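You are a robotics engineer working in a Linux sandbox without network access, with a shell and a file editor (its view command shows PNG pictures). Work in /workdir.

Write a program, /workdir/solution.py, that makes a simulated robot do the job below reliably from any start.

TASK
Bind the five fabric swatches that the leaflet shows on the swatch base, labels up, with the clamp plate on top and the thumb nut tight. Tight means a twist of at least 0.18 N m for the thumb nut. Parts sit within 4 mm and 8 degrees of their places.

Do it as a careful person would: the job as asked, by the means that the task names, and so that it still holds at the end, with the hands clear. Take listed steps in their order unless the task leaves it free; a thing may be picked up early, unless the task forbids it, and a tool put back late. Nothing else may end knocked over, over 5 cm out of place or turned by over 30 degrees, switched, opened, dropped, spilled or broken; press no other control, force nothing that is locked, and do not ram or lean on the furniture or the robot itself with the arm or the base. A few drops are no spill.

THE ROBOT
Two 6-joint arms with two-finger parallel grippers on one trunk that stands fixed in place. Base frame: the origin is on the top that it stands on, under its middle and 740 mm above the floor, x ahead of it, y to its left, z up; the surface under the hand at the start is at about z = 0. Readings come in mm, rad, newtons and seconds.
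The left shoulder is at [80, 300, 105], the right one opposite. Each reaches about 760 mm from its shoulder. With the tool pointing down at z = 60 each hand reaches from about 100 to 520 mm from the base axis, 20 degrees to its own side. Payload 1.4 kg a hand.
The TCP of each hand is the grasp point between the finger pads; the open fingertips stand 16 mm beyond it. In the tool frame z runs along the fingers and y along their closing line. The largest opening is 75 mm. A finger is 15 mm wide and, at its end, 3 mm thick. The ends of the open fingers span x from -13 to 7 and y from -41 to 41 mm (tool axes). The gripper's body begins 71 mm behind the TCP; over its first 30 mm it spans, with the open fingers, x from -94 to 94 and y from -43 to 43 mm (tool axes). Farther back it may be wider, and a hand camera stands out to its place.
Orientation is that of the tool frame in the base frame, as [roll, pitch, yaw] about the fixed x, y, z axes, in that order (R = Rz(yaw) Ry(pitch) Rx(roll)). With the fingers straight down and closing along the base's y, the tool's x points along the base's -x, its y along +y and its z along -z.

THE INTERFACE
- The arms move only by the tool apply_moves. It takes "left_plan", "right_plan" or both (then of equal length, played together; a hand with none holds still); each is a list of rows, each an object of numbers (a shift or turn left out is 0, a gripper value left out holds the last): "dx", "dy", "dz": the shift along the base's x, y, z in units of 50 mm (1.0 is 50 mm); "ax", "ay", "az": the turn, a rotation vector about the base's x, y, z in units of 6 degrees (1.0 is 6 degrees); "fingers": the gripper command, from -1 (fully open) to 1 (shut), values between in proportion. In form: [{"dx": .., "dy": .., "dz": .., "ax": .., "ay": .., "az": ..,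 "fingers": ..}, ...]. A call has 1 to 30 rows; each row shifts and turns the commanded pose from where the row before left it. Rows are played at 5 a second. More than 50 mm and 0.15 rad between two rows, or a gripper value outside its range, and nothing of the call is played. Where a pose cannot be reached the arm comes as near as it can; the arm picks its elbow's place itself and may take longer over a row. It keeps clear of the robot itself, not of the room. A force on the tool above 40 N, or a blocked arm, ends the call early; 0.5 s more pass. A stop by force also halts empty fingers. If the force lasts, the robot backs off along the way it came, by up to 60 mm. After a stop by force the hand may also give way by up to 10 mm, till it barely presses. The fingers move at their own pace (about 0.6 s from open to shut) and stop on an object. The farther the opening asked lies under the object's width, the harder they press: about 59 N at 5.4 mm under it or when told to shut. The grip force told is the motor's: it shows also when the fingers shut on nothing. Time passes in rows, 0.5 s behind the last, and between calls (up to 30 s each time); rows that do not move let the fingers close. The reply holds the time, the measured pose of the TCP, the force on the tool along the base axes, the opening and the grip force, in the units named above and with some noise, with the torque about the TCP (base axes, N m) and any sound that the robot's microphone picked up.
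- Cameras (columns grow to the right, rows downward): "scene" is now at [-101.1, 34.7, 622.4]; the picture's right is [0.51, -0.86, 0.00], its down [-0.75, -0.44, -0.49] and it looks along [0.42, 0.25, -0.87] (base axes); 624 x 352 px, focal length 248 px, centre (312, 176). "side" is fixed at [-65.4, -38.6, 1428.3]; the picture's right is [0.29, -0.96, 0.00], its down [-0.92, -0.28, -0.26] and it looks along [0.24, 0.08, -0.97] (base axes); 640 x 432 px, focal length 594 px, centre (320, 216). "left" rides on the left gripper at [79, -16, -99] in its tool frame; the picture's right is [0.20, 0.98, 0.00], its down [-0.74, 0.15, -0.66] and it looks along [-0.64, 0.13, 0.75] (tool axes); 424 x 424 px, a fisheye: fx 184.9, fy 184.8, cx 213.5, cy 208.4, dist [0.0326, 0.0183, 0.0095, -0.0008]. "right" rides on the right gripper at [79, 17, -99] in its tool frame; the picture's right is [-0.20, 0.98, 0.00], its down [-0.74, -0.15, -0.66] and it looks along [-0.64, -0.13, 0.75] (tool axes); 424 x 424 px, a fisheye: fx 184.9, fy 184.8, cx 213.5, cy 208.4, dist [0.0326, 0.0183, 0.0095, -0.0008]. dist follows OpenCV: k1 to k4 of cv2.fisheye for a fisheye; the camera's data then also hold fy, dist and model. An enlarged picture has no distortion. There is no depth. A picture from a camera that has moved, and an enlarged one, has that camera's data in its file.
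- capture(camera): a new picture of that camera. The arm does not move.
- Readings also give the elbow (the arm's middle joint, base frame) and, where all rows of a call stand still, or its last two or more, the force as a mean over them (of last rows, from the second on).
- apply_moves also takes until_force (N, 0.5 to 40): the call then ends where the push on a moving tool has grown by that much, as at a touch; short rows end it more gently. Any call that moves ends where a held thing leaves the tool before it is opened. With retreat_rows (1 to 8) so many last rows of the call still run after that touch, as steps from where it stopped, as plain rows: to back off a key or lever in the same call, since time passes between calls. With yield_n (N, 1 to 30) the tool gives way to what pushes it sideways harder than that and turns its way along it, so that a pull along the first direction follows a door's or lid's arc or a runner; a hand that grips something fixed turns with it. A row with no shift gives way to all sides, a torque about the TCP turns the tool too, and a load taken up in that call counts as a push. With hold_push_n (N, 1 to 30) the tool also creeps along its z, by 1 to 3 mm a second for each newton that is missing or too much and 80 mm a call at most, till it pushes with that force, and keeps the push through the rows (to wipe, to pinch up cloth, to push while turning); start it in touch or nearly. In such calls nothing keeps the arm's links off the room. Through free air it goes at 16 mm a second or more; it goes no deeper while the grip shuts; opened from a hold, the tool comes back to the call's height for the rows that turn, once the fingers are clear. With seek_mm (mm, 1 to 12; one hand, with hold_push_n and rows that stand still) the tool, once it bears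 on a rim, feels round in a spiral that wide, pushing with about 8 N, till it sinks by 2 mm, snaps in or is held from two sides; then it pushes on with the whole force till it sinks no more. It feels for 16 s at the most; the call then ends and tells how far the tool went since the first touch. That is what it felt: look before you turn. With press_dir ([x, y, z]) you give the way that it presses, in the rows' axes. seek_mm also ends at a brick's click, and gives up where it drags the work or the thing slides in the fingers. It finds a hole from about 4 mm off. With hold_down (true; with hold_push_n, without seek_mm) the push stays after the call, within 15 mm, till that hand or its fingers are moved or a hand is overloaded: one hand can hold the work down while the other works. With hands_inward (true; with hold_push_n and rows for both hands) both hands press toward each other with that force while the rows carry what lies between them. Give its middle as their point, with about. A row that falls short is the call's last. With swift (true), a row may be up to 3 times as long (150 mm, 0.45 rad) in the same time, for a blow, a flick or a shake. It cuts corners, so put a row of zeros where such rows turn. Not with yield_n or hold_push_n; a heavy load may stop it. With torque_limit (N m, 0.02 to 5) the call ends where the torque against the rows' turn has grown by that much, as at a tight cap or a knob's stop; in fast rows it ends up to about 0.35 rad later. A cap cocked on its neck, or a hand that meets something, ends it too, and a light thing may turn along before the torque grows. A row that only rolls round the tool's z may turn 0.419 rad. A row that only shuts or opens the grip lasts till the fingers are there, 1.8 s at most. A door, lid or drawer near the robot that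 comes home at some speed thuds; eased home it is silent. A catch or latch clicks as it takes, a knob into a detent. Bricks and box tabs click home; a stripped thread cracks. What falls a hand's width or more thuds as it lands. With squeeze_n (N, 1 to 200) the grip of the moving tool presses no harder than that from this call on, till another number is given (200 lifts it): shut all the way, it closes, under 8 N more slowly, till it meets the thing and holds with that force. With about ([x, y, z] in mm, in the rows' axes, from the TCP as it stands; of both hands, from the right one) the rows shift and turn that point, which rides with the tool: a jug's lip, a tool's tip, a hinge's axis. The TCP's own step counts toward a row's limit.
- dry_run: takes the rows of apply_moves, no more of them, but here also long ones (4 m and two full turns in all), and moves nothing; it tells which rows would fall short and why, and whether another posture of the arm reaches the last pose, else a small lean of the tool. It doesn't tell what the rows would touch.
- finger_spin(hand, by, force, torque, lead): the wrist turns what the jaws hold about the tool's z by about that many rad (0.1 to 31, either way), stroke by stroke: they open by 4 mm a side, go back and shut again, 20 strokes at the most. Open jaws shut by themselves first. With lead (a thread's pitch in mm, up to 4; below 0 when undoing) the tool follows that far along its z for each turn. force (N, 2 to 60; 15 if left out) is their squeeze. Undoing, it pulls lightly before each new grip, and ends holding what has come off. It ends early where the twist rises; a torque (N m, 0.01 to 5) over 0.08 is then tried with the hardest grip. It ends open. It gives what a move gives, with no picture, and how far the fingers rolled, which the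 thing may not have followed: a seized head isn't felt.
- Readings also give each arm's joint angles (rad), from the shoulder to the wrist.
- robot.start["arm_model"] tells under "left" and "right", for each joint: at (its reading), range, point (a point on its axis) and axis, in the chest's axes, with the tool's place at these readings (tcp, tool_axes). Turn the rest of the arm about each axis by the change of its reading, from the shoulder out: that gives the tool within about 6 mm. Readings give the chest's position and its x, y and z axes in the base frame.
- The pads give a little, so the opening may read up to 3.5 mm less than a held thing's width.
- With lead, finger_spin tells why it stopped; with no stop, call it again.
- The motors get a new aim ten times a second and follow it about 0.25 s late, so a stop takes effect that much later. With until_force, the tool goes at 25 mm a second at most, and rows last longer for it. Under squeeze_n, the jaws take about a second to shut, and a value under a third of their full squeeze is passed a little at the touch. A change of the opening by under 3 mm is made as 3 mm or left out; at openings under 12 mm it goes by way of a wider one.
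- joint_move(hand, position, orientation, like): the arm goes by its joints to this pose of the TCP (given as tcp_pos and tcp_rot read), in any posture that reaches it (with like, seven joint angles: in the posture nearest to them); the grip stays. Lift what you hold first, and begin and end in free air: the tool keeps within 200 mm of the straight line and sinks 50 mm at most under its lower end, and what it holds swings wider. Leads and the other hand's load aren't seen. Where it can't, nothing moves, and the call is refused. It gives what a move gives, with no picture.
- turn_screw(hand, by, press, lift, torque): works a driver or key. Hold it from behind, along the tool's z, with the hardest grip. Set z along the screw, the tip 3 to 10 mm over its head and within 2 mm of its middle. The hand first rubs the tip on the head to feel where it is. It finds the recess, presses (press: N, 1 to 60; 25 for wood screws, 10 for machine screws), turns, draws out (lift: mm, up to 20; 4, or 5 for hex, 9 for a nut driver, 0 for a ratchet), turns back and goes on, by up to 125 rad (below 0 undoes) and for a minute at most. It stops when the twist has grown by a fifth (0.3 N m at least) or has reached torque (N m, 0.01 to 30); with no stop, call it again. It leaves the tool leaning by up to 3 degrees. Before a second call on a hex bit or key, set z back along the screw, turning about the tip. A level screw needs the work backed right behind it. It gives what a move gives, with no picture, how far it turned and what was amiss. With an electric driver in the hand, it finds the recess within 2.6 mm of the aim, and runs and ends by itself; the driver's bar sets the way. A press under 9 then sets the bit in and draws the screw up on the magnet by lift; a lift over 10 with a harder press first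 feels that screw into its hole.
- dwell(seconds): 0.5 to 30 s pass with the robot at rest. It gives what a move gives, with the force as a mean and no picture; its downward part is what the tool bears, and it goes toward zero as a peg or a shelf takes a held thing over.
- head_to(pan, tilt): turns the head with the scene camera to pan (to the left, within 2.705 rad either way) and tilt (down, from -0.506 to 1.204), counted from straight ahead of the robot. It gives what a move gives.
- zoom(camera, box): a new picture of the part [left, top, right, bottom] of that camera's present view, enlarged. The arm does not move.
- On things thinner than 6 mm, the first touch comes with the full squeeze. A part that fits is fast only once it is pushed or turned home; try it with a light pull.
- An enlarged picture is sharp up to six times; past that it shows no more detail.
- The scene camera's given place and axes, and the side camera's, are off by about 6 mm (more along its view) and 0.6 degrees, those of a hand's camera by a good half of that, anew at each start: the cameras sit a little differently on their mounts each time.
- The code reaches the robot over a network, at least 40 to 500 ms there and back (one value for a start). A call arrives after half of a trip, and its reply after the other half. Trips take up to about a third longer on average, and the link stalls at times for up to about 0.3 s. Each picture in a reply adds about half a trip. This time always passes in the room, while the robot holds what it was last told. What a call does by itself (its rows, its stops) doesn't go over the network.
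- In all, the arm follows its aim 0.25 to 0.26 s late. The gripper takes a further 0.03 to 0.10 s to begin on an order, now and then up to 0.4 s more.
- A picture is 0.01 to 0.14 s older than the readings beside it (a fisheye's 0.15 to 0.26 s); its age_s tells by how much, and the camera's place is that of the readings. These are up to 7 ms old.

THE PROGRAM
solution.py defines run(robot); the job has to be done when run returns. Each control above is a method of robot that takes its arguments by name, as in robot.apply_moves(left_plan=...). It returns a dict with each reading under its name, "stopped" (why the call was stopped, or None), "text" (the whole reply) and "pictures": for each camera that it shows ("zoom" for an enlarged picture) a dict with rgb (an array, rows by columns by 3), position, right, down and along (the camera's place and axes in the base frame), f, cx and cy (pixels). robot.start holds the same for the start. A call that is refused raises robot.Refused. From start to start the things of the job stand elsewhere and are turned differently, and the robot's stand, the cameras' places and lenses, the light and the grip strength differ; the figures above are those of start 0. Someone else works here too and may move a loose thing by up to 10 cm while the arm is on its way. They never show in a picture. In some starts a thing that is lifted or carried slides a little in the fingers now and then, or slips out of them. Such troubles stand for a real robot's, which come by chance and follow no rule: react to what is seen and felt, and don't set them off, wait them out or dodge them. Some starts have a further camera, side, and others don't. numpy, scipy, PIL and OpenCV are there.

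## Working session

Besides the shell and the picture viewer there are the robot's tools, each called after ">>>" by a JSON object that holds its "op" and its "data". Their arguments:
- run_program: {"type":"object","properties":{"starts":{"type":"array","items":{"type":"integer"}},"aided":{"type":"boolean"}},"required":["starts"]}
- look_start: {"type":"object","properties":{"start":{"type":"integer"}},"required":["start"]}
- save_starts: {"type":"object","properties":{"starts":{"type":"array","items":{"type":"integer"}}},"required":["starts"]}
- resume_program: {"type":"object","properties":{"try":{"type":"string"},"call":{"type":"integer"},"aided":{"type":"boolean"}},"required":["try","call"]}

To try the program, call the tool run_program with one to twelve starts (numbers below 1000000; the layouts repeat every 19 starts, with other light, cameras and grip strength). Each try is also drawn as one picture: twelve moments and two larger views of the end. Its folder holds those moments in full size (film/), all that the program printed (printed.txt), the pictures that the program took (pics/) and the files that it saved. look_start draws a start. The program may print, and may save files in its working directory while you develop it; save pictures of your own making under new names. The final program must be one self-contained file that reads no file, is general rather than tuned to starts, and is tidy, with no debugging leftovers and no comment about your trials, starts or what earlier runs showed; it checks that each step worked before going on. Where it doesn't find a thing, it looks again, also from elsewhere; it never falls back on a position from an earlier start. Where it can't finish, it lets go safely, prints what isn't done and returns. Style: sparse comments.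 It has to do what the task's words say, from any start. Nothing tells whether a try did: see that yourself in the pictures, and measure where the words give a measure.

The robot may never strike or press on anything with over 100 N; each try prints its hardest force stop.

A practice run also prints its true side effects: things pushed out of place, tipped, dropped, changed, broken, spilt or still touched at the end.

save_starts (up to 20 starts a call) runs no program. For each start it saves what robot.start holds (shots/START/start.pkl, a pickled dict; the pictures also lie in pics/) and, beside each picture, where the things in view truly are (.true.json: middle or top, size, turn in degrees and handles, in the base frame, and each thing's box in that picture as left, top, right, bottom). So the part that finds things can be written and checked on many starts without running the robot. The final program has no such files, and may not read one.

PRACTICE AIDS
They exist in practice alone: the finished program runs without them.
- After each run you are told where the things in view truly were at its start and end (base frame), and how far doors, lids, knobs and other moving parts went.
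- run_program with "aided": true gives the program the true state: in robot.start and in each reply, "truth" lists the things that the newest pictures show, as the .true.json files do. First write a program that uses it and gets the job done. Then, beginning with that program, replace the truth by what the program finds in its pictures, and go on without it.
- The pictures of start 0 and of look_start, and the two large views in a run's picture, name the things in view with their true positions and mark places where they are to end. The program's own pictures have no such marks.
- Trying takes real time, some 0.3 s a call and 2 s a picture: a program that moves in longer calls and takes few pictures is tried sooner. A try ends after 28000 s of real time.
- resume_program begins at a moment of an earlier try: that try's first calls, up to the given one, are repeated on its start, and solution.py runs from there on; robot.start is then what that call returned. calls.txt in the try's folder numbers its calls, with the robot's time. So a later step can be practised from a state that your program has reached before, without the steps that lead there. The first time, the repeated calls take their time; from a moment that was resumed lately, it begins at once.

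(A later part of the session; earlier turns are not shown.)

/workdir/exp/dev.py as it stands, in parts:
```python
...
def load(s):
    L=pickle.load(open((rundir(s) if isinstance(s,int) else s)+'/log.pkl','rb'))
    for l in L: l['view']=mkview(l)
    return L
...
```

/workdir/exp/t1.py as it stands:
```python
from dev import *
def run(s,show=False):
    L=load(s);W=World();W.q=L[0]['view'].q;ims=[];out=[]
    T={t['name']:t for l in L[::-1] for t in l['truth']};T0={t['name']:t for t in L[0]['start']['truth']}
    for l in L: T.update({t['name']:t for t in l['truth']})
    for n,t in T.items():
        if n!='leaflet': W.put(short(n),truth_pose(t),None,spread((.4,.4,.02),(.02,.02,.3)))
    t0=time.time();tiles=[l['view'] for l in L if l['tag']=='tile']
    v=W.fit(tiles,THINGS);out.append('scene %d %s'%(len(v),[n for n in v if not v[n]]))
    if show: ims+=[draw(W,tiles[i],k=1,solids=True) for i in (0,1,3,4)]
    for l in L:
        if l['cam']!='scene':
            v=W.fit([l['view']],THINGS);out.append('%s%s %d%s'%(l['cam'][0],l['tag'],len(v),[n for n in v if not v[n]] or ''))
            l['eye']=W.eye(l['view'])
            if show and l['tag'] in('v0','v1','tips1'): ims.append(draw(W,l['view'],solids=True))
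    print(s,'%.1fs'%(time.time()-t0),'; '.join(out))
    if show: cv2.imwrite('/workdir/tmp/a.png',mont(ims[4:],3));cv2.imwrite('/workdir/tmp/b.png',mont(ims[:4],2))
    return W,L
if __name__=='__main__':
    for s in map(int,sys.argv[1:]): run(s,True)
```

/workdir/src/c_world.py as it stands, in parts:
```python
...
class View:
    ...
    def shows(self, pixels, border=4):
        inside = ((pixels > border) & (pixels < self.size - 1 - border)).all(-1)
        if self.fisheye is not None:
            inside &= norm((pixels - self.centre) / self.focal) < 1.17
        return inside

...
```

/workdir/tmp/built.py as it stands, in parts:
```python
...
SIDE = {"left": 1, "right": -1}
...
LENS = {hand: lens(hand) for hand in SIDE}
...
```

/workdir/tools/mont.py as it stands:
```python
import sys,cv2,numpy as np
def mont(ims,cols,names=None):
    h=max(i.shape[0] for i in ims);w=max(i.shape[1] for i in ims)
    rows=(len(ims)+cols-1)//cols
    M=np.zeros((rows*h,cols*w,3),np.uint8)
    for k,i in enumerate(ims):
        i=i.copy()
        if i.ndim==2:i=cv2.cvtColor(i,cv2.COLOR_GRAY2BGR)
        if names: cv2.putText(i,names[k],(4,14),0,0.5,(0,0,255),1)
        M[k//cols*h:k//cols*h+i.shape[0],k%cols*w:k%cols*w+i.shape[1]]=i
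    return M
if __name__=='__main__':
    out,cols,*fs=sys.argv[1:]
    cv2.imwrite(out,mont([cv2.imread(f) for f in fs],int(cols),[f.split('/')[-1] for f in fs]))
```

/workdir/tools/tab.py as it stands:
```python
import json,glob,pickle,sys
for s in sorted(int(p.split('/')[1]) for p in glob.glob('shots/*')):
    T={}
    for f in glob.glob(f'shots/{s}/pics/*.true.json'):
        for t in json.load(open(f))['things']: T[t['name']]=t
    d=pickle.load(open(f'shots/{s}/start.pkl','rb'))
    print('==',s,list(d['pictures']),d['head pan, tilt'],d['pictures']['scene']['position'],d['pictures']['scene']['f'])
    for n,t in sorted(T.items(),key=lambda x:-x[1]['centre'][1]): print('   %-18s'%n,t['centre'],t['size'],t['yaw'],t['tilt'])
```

```bash
cd /workdir; cat exp/lib0.py exp/e3.py; python3 tools/tab.py | head -60
```

```text
import math, pickle
import cv2
import numpy as np
from scipy.spatial.transform import Rotation as Rot

def rot(v): return Rot.from_rotvec(np.asarray(v,float)).as_matrix()
def rotvec(R): return Rot.from_matrix(R).as_rotvec()
def rx(a): c,s=math.cos(a),math.sin(a); return np.array([[1,0,0],[0,c,-s],[0,s,c]])
def ry(a): c,s=math.cos(a),math.sin(a); return np.array([[c,0,s],[0,1,0],[-s,0,c]])
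def rz(a): c,s=math.cos(a),math.sin(a); return np.array([[c,-s,0],[s,c,0],[0,0,1]])
def pose(p=(0,0,0),R=None):
    T=np.eye(4);T[:3,3]=p
    if R is not None:T[:3,:3]=R
    return T
def inv(T): return pose(-T[:3,:3].T@T[:3,3],T[:3,:3].T)
def apply(T,P): return np.asarray(P,float)@T[:3,:3].T+T[:3,3]
def wrap(a): return (a+math.pi)%(2*math.pi)-math.pi
DOWN=np.diag([-1.,1,-1])
LO=np.array([-2.583,-1.536,0.035,-1.536,0.035,-2.059]);HI=np.array([3.019,2.059,3.054,1.536,3.107,2.059])
SG={'left':1,'right':-1}
def frames(h,q):
    s=SG[h];F=[]
    T=pose((60,300*s,105),rz(-s*q[0]));F.append(T)
    T=T@pose((20,0,0),ry(q[1]));F.append(T)
    T=T@pose((0,0,264),ry(q[2]-math.pi/2));F.append(T)
    T=T@pose((245,0,60),ry(q[3]-math.pi/2));F.append(T)
    T=T@pose((0,0,-74),rx(s*(q[4]-math.pi/2)));F.append(T)
    T=T@pose((0,0,0),rz(s*q[5]));F.append(T)
    F.append(T@pose((-44,0,-166.3),DOWN))
    return F
def fk(h,q): return frames(h,q)[-1]
def ik(h,T,margin=0.0):
    s=SG[h];R=T[:3,:3]@DOWN
    w=T[:3,3]+R@(44,0,166.3)-(60,300*s,105)
    az=math.atan2(w[1],w[0]);M=rz(-az)@R
    pitch=math.atan2(M[0,2],M[2,2]);side=-math.asin(max(-1,min(1,M[1,2])));roll=math.atan2(M[1,0],M[1,1])
    x=math.hypot(w[0],w[1])-20+74*math.sin(pitch);z=w[2]+74*math.cos(pitch)
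    a,b=264,math.hypot(245,60);d=math.hypot(x,z)
    if not abs(a-b)+1<d<a+b-1:return None
    q1=math.atan2(x,z)-math.acos((a*a+d*d-b*b)/(2*a*d))
    q2=math.pi-math.acos((a*a+b*b-d*d)/(2*a*b))+math.atan2(60,245)
    q=np.array([-s*az,q1,q2,pitch+math.pi-q1-q2,math.pi/2+s*side,s*roll])
    return q if (q>LO+margin).all() and (q<HI-margin).all() else None
def tool(p,yaw=0,tilt=0,lean=0): return pose(p,rz(yaw)@ry(-tilt)@rx(lean)@DOWN)

class Rob:
    def __init__(s,robot): s.r=robot;s.last=robot.start;s.log=[]
    def q(s,h): return np.delete(np.array(s.last[h+'_joint angles']),2)
    def T(s,h): return pose(s.last[h+'_tcp_pos'],Rot.from_euler('xyz',s.last[h+'_tcp_rot']).as_matrix())
    def rows(s,Ts):
        out=[]
        for A,B in zip(Ts,Ts[1:]):
            d=(B[:3,3]-A[:3,3])/50;a=rotvec(B[:3,:3]@A[:3,:3].T)/math.radians(6)
            out.append(dict(zip(('dx','dy','dz','ax','ay','az'),map(float,[*d,*a]))))
        return out
    def play(s,h,rows,**kw):
        for i in range(0,len(rows),30):
            s.last=s.r.apply_moves(**{h+'_plan':rows[i:i+30]},**kw)
            if s.last['stopped']: print('STOP',s.last['stopped']);break
        return s.last
    def line(s,h,T,step=25,turn=0.12,rest=2,**kw):
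        A=s.T(h);v=rotvec(T[:3,:3]@A[:3,:3].T);d=T[:3,3]-A[:3,3]
        n=max(1,math.ceil(np.linalg.norm(d)/step),math.ceil(np.linalg.norm(v)/turn))
        return s.play(h,s.rows([pose(A[:3,3]+d*k/n,rot(v*k/n)@A[:3,:3]) for k in range(n+1)])+[{}]*rest,**kw)
    def joints(s,h,q,rest=2):
        q0=s.q(h)
        for n in range(1,200):
            Ts=[fk(h,q0+(q-q0)*k/n) for k in range(n+1)];R=s.rows(Ts)
            if all(math.hypot(r['dx'],r['dy'],r['dz'])<.7 and math.hypot(r['ax'],r['ay'],r['az'])<1.3 for r in R):break
        return s.play(h,R+[{}]*rest)
    def fingers(s,h,w,**kw): return s.play(h,[{'fingers':float(np.clip(1-2*w/75,-1,1))}]+[{}],**kw)
    def show(s,h,tag=''):
        r=s.last;print(tag,r['time_s'],r[h+'_tcp_pos'],r[h+'_tcp_rot'],'F',r.get(h+'_mean force',r[h+'_contact_force']),'M',r[h+'_torque'],'w',r[h+'_width'],r[h+'_finger_force'],r['stopped'])
    def snap(s,cam,box=None,tag=''):
        r=s.r.capture(camera=cam) if box is None else s.r.zoom(camera=cam,box=[int(b) for b in box])
        p=r['pictures'][cam if box is None else 'zoom']
        s.log.append(dict(tag=tag,cam=cam,box=box,pic=p,truth=r.get('truth'),read={k:v for k,v in s.last.items() if k not in('pictures','truth','text')}))
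        return p
    def save(s): pickle.dump(s.log,open('log.pkl','wb'))

class Cam:
    def __init__(s,pic):
        R=np.column_stack([pic['right'],pic['down'],pic['along']]);u,_,vt=np.linalg.svd(R)
        s.T=pose(pic['position'],u@vt);s.f=np.array([pic['f'],pic.get('fy',pic['f'])]);s.c=np.array([pic['cx'],pic['cy']])
        s.k=pic.get('dist');s.rgb=pic['rgb']
    def local(s,P):
        if s.k is None: return P[...,:2]/np.maximum(P[...,2:],1e-3)*s.f+s.c
        r=np.hypot(P[...,0],P[...,1])+1e-9;t=np.arctan2(r,P[...,2]);t2=t*t;k=s.k
        return P[...,:2]*(t*(1+t2*(k[0]+t2*(k[1]+t2*(k[2]+t2*k[3]))))/r)[...,None]*s.f+s.c
    def project(s,P): return s.local(apply(inv(s.T),P))
def both(R,qs):
    q0={h:R.q(h) for h in SG}
    for n in range(1,200):
        rows={h:R.rows([fk(h,q0[h]+(qs[h]-q0[h])*k/n) for k in range(n+1)]) for h in SG}
        if all(math.hypot(r['dx'],r['dy'],r['dz'])<.7 and math.hypot(r['ax'],r['ay'],r['az'])<1.3 for h in SG for r in rows[h]):break
    for h in SG: rows[h]+=[{}]*4
    for i in range(0,n+4,30):
        R.last=R.r.apply_moves(left_plan=rows['left'][i:i+30],right_plan=rows['right'][i:i+30])
        if R.last['stopped']: print('STOP',R.last['stopped'])
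def run(robot):
    R=Rob(robot)
    R.last=robot.head_to(pan=0,tilt=0.95)
    def Q(az,q1,pitch,roll): return np.array([az,q1,1.68-q1+max(pitch,0),1.46+min(pitch,0),1.57,roll])
    for k,q in enumerate([Q(0,.15,-.05,0),Q(.75,.2,0,.6),Q(.3,.35,-.2,-.9),Q(-.5,0,0,-1.0),Q(-1.4,0,0,0)]):
        both(R,{h:q for h in SG})
        for h in SG:
            R.snap(h,tag=f'v{k}')
            if k<2: R.snap(h,[145,150,285,220] if h=='left' else [142,150,282,220],tag=f'tips{k}')
    c=Cam(R.snap('scene',tag='whole'))
    top,bot=c.project(np.array([[700.,0,0],[0,0,0]]))[:,1]
    for j in range(2):
        for i in range(3):
            R.snap('scene',[max(0,i*208-4),top+(bot-top)*j/2-3,min(624,i*208+212),min(352,top+(bot-top)*(j+1)/2+3)],tag='tile')
    R.log[0]['start']={k:v for k,v in robot.start.items() if k!='pictures'};R.log[0]['cams']=list(robot.start['pictures'])
    R.save()
== 0 ['scene', 'right', 'left', 'side'] [0.534, 1.063] [-101.1   34.7  622.4] 248.1
   grey swatch        [354.0, 600.0, 5.0] [56.0, 110.0, 10.0] 90.0 0
   orange swatch      [348.0, 511.0, 5.0] [56.0, 160.0, 10.0] -89.0 0
   cream swatch       [372.0, 436.0, 5.0] [56.0, 110.0, 10.0] 86.0 0
   green swatch       [366.0, 333.0, 5.0] [56.0, 185.0, 10.0] 92.0 0
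   leaflet            [650.0, 277.0, 133.0] [420.0, 193.0, 265.0] -90.0 0
   swatch base        [400.0, 224.0, 44.0] [94.0, 255.0, 87.0] -89.0 0
   thumb nut          [90.0, 135.0, 7.0] [26.0, 26.0, 14.0] 74.0 0
   brown swatch       [304.0, 94.0, 5.0] [56.0, 135.0, 10.0] 64.0 0
   purple swatch      [354.0, -20.0, 5.0] [56.0, 160.0, 10.0] 90.0 0
   blue swatch        [400.0, -116.0, 5.0] [56.0, 210.0, 10.0] -95.0 0
   clamp plate        [200.0, -188.0, 5.0] [56.0, 70.0, 10.0] -13.0 0
   pink catalogue     [404.0, -355.0, 9.0] [148.0, 210.0, 18.0] -93.0 0
== 1 ['scene', 'right', 'left', 'side'] [0.084, 0.935] [-83.2   6.5 631.7] 259.3
   brown catalogue    [414.0, 705.0, 9.0] [148.0, 210.0, 18.0] -86.0 0
   grey swatch        [354.0, 550.0, 5.0] [56.0, 110.0, 10.0] 90.0 0
   orange swatch      [322.0, 467.0, 5.0] [56.0, 160.0, 10.0] -84.0 0
   cream swatch       [334.0, 368.0, 5.0] [56.0, 110.0, 10.0] -94.0 0
   green swatch       [345.0, 281.0, 5.0] [56.0, 185.0, 10.0] 85.0 0
   swatch base        [392.0, 166.0, 44.0] [94.0, 255.0, 87.0] -98.0 0
   leaflet            [665.0, 166.0, 133.0] [420.0, 193.0, 265.0] -91.0 0
   brown swatch       [311.0, 39.0, 5.0] [56.0, 135.0, 10.0] 75.0 0
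   purple swatch      [354.0, -70.0, 5.0] [56.0, 160.0, 10.0] 90.0 0
   blue swatch        [330.0, -156.0, 5.0] [56.0, 210.0, 10.0] -91.0 0
   clamp plate        [363.0, -270.0, 5.0] [56.0, 70.0, 10.0] 83.0 0
   thumb nut          [217.0, -285.0, 7.0] [26.0, 26.0, 14.0] -3.0 0
   pink catalogue     [404.0, -405.0, 9.0] [148.0, 210.0, 18.0] -93.0 0
== 2 ['scene', 'right', 'left', 'side'] [-0.133, 1.117] [-96.   -8.6 618.9] 261.0
   brown catalogue    [414.0, 605.0, 9.0] [148.0, 210.0, 18.0] -86.0 0
   grey swatch        [354.0, 450.0, 5.0] [56.0, 110.0, 10.0] 90.0 0
   orange swatch      [405.0, 357.0, 5.0] [56.0, 160.0, 10.0] -95.0 0
   cream swatch       [279.0, 253.0, 5.0] [56.0, 110.0, 10.0] -86.0 0
   green swatch       [275.0, 149.0, 5.0] [56.0, 185.0, 10.0] -91.0 0
   swatch base        [360.0, 34.0, 44.0] [94.0, 255.0, 87.0] -93.0 0
   leaflet            [634.0, -22.0, 133.0] [420.0, 193.0, 265.0] -81.0 0
   brown swatch       [363.0, -74.0, 5.0] [56.0, 135.0, 10.0] -83.0 0
   clamp plate        [104.0, -116.0, 5.0] [56.0, 70.0, 10.0] 144.0 0
   purple swatch      [354.0, -170.0, 5.0] [56.0, 160.0, 10.0] 90.0 0
   blue swatch        [389.0, -299.0, 5.0] [56.0, 210.0, 10.0] -93.0 0
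   pink catalogue     [404.0, -505.0, 9.0] [148.0, 210.0, 18.0] -93.0 0
== 3 ['scene', 'right', 'left', 'side'] [0.049, 0.988] [-86.5   3.6 627.7] 280.5
   brown catalogue    [414.0, 655.0, 9.0] [148.0, 210.0, 18.0] -86.0 0
   grey swatch        [354.0, 500.0, 5.0] [56.0, 110.0, 10.0] 90.0 0
   orange swatch      [387.0, 424.0, 5.0] [56.0, 160.0, 10.0] -92.0 0
   cream swatch       [385.0, 326.0, 5.0] [56.0, 110.0, 10.0] -84.0 0
   green swatch       [239.0, 209.0, 5.0] [56.0, 185.0, 10.0] -74.0 0
   brown swatch       [459.0, 200.0, 5.0] [56.0, 135.0, 10.0] -101.0 0
   leaflet            [656.0, 140.0, 133.0] [420.0, 193.0, 265.0] -92.0 0
   swatch base        [399.0, 81.0, 44.0] [94.0, 255.0, 87.0] -84.0 0
   purple swatch      [354.0, -120.0, 5.0] [56.0, 160.0, 10.0] 90.0 0
   thumb nut          [494.0, -174.0, 7.0] [26.0, 26.0, 14.0] -40.0 0
   blue swatch        [343.0, -194.0, 5.0] [56.0, 210.0, 10.0] -91.0 0
   clamp plate        [207.0, -334.0, 5.0] [56.0, 70.0, 10.0] -70.0 0
   pink catalogue     [404.0, -455.0, 9.0] [148.0, 210.0, 18.0] -93.0 0
== 4 ['scene', 'right', 'left', 'side'] [0.22, 0.991] [-88.4  16.  627.4] 292.8
   grey swatch        [354.0, 600.0, 5.0] [56.0, 110.0, 10.0] 90.0 0
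   orange swatch      [372.0, 509.0, 5.0] [56.0, 160.0, 10.0] -80.0 0
   cream swatch       [306.0, 394.0, 5.0] [56.0, 110.0, 10.0] -121.0 0
   green swatch       [469.0, 316.0, 5.0] [56.0, 185.0, 10.0] -170.0 0
   leaflet            [650.0, 160.0, 133.0] [420.0, 193.0, 265.0] -93.0 0Traceback (most recent call last):
  File "/workdir/tools/tab.py", line 8, in <module>
    for n,t in sorted(T.items(),key=lambda x:-x[1]['centre'][1]): print('   %-18s'%n,t['centre'],t['size'],t['yaw'],t['tilt'])
                                                                  ~~~~~^^^^^^^^^^^^^^^^^^^^^^^^^^^^^^^^^^^^^^^^^^^^^^^^^^^^^^^
BrokenPipeError: [Errno 32] Broken pipe
```

View /workdir/start0/pics/000_side.png

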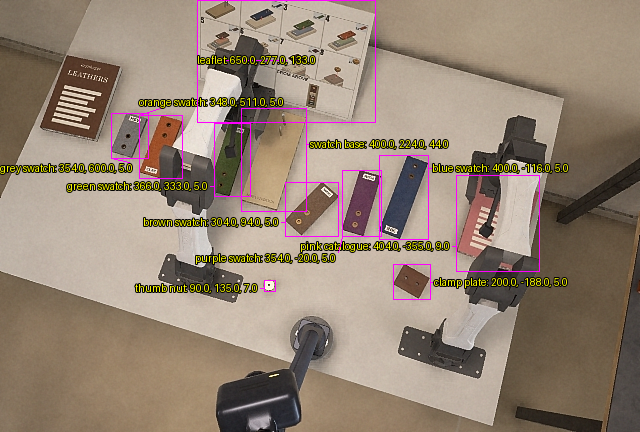

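View /workdir/tmp/a.png

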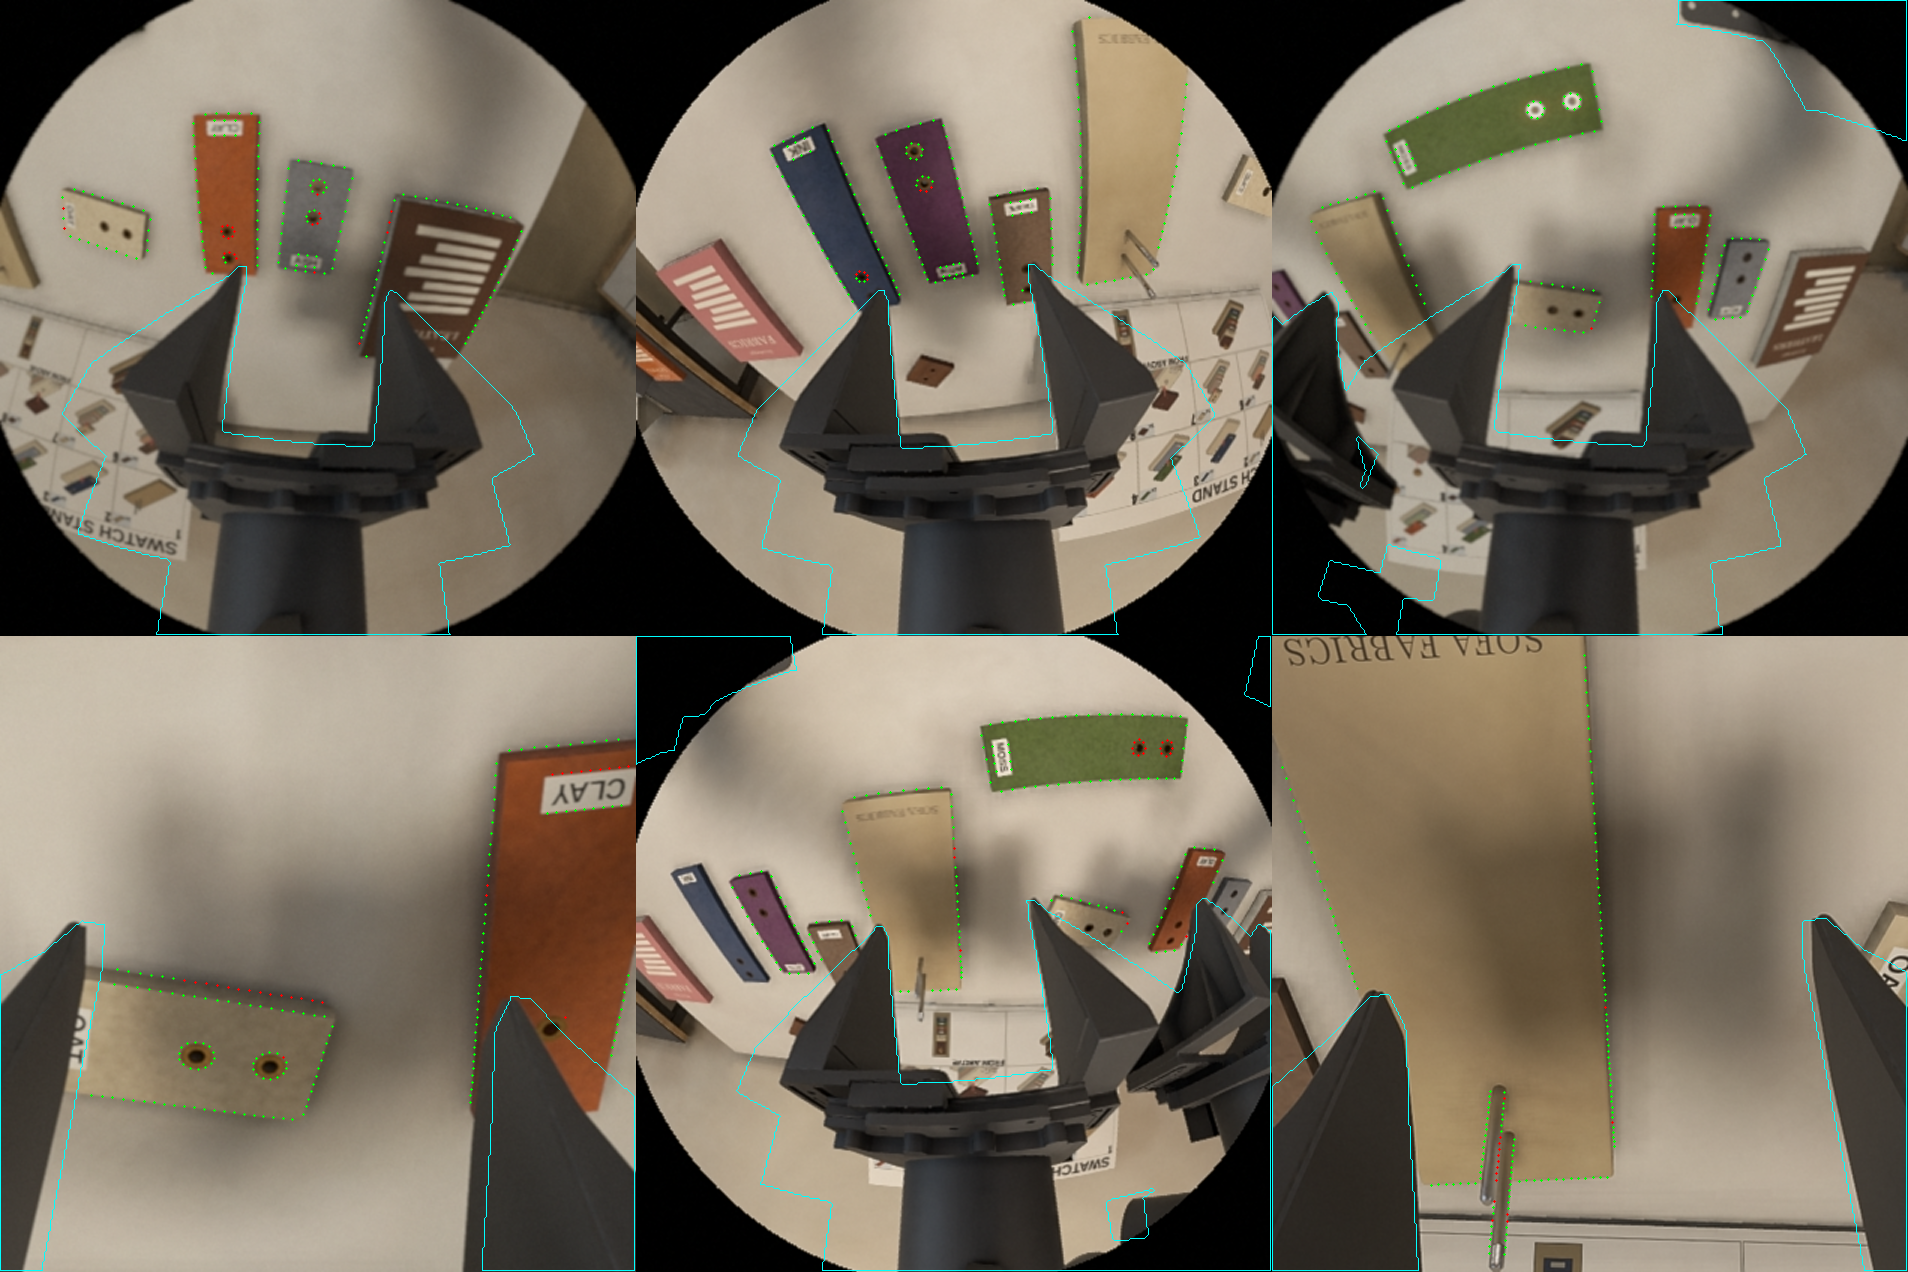

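```bash
cd /workdir; cat > exp/t2.py <<'E'
from dev import *
import t1
out=[]
for s in range(19,38):
    L=load(s)
    for l in L:
        if l['tag']=='tips0': out.append((s,l['cam'],l['view']))
ims=[cv2.convertScaleAbs(v.rgb[:,:,::-1],alpha=2.0) for s,h,v in out[:12]]
cv2.imwrite('/workdir/tmp/a.png',mont(ims,4))
print(out[0][2].focal,out[0][2].centre,out[0][2].size,out[0][2].width)
E
cd exp; OMP_NUM_THREADS=1 python3 t2.py
```

```text
[519.2 519.2] [206.4 282.8] [424 424] {'left': 74.9, 'right': 74.9}
```

View /workdir/tmp/a.png

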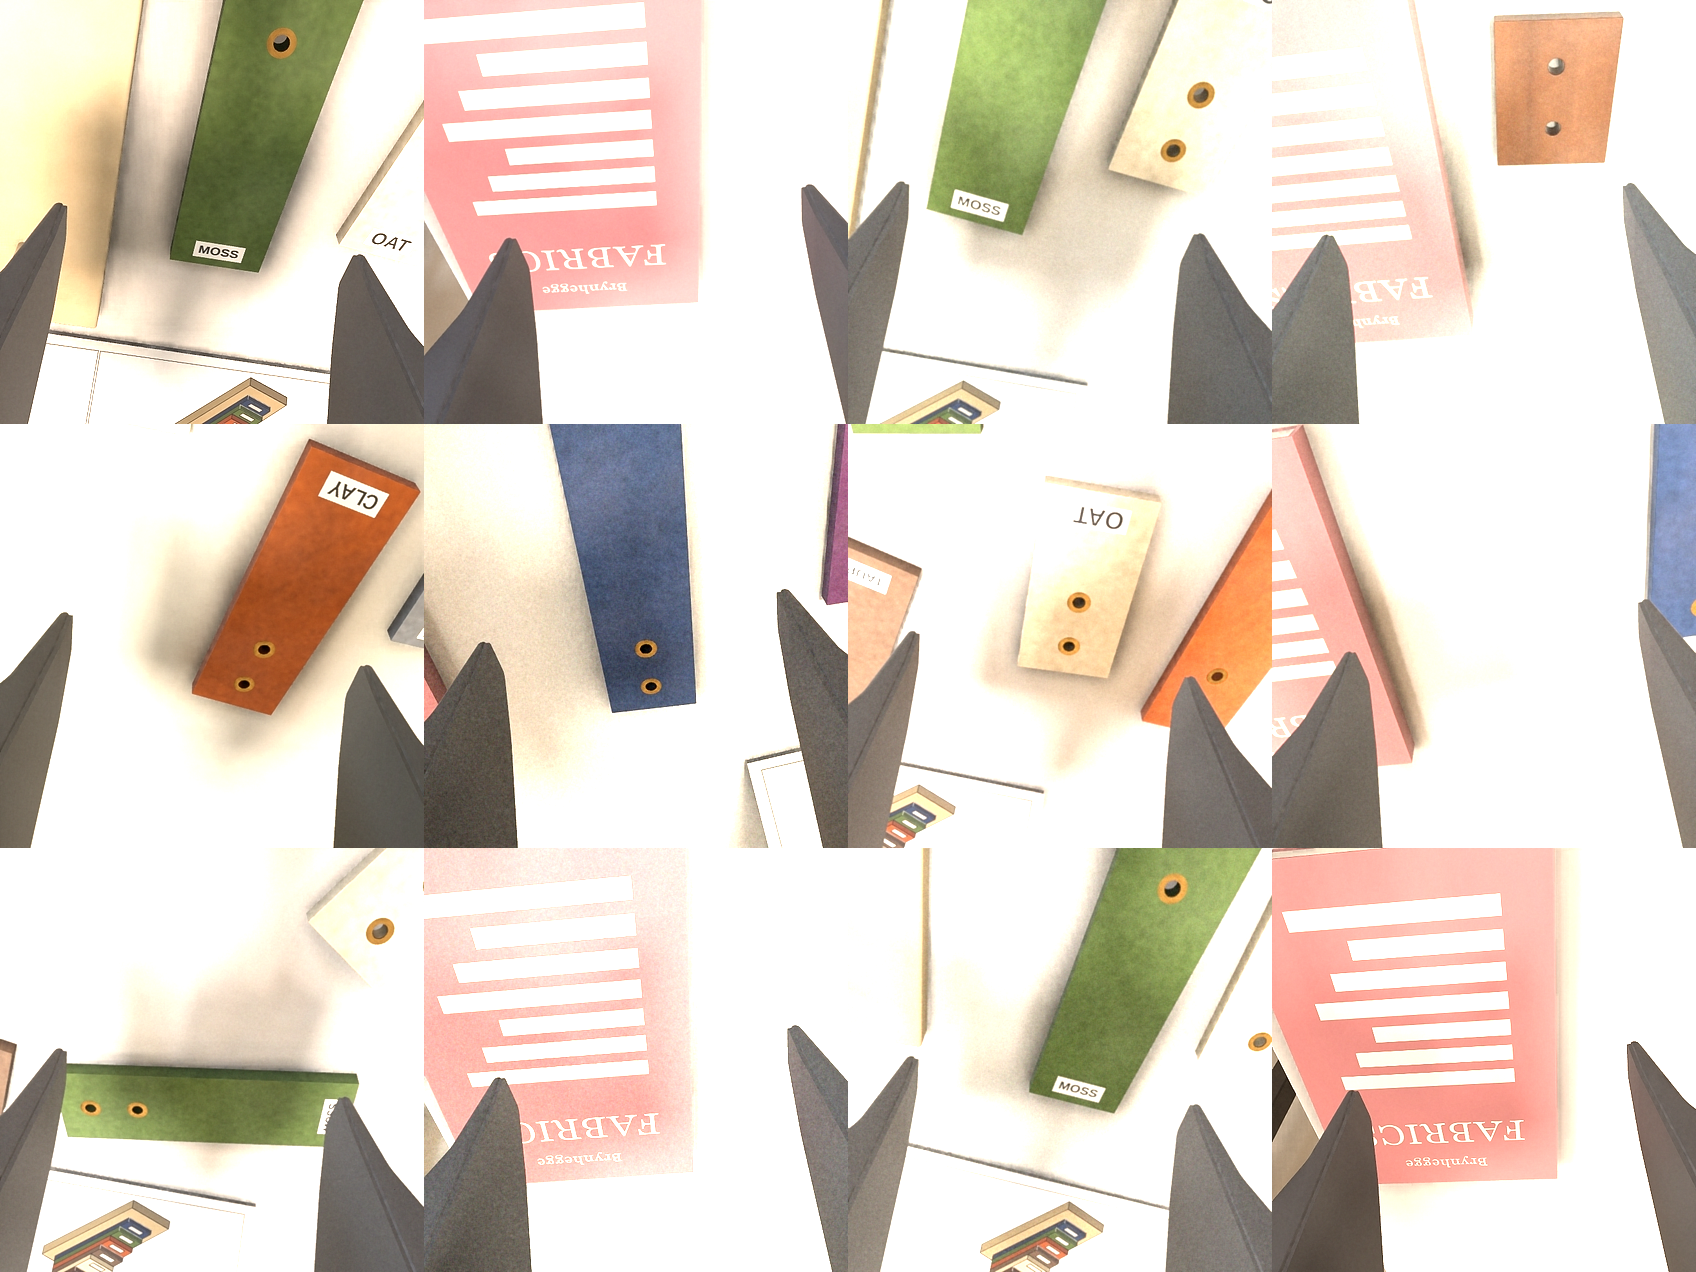

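```bash
cd /workdir; cat > exp/t2.py <<'E'
from dev import *
X=2.0
res={1:[],-1:[]}
for s in range(19,38):
    L=load(s)
    for l in L:
        if l['tag'] not in('tips0','tips1'): continue
        v=l['view'];h=l['cam'];im=v.smooth
        for side,u0 in ((0,5),(1,418)):
            ref=im[405:420,max(0,u0-4):u0+4].reshape(-1,3).mean(0)
            g=im.mean(2);sat=(im.max(2)-im.min(2))/(g+5)
            m=((g<ref.mean()*1.5+12)&(sat<0.42)).astype(np.uint8);m=cv2.morphologyEx(m,cv2.MORPH_OPEN,np.ones((2,2),np.uint8))
            n,lab=cv2.connectedComponents(m);m=(lab==lab[412,u0]).astype(np.uint8)
            if lab[412,u0]==0: continue
            c=max(cv2.findContours(m,cv2.RETR_EXTERNAL,cv2.CHAIN_APPROX_NONE)[0],key=len)[:,0].astype(float)
            c=c[v.shows(c,2)]
            d=np.c_[(c-v.centre)/v.focal,np.ones(len(c))]@LENS[h][:3,:3].T;o=LENS[h][:3,3]
            P=o+d*((X-o[0])/d[:,0])[:,None];P[:,1]*=SIDE[h]
            f=int(np.sign(P[:,1].mean()));P[:,1]=P[:,1]*f-v.width[h]/2
            a=P[P[:,2].argmax()];row=[]
            for dz in (1,3,6,10,14,18,24,30):
                k=abs(P[:,2]-(a[2]-dz))<.35
                row+=[P[k,1].min()-a[1],P[k,1].max()-a[1]] if k.sum()>1 else [np.nan]*2
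            res[f].append([s,SIDE[h],a[1],a[2]]+row)
for f in res:
    A=np.array(res[f]);med=np.nanmedian(A[:,4:],0);ok=np.nanmax(abs(A[:,4:12]-med[:8]),1)<1.0;A=A[ok]
    print(f,len(A),'apex',A[:,2:4].mean(0),A[:,2:4].std(0),'left',A[A[:,1]>0,2:4].mean(0),'right',A[A[:,1]<0,2:4].mean(0));print(np.nanmedian(A[:,4:],0).reshape(-1,2).T)
E
cd exp; OMP_NUM_THREADS=1 python3 t2.py 2>&1 | grep -v Warn
```

```text
  A=np.array(res[f]);med=np.nanmedian(A[:,4:],0);ok=np.nanmax(abs(A[:,4:12]-med[:8]),1)<1.0;A=A[ok]
1 48 apex [ 5.21 20.95] [3.64 4.69] left [ 6.01 20.05] right [ 4.1  22.22]
[[ -2.63  -3.66  -5.04  -6.95  -8.74 -10.22 -11.73 -13.32]
 [  0.62   0.93   1.5    2.21   2.95   3.7    4.77   6.31]]
-1 35 apex [ 0.89 27.89] [ 9.25 36.85] left [-0.74 31.36] right [ 3.66 22.02]
[[-1.52 -2.16 -2.59 -3.38 -4.11 -4.65 -5.28 -5.88]
 [ 1.26  1.64  2.22  2.92  3.66  4.38  5.46 -5.67]]
```

```bash
cd /workdir; sed -i 's/^X=2.0/X=5.0/; s/ok=np.nanmax(abs(A\[:,4:12\]-med\[:8\]),1)<1.0;/ok=(abs(A[:,4:12]-med[:8]).max(1)<1.0)\&(abs(A[:,3]-16)<14);/' exp/t2.py; cat >> exp/t2.py <<'E'
pickle.dump(res,open('/workdir/tmp/tips.pkl','wb'))
E
cd exp; OMP_NUM_THREADS=1 python3 t2.py 2>&1 | grep -v Warn
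```

```text
1 49 apex [ 2.83 16.2 ] [3.49 4.52] left [ 3.53 15.28] right [ 1.83 17.52]
[[ -2.53  -3.62  -5.03  -6.86  -8.66 -10.   -11.49 -13.09]
 [  0.6    0.98   1.46   2.21   2.91   3.62   4.77   6.42]]
-1 34 apex [ 1.52 16.93] [2.42 4.05] left [ 0.78 16.69] right [ 2.71 17.32]
[[-1.49 -2.09 -2.56 -3.29 -4.1  -4.63 -5.24 -5.8 ]
 [ 1.23  1.58  2.2   2.9   3.64  4.31  5.34 -5.58]]
```

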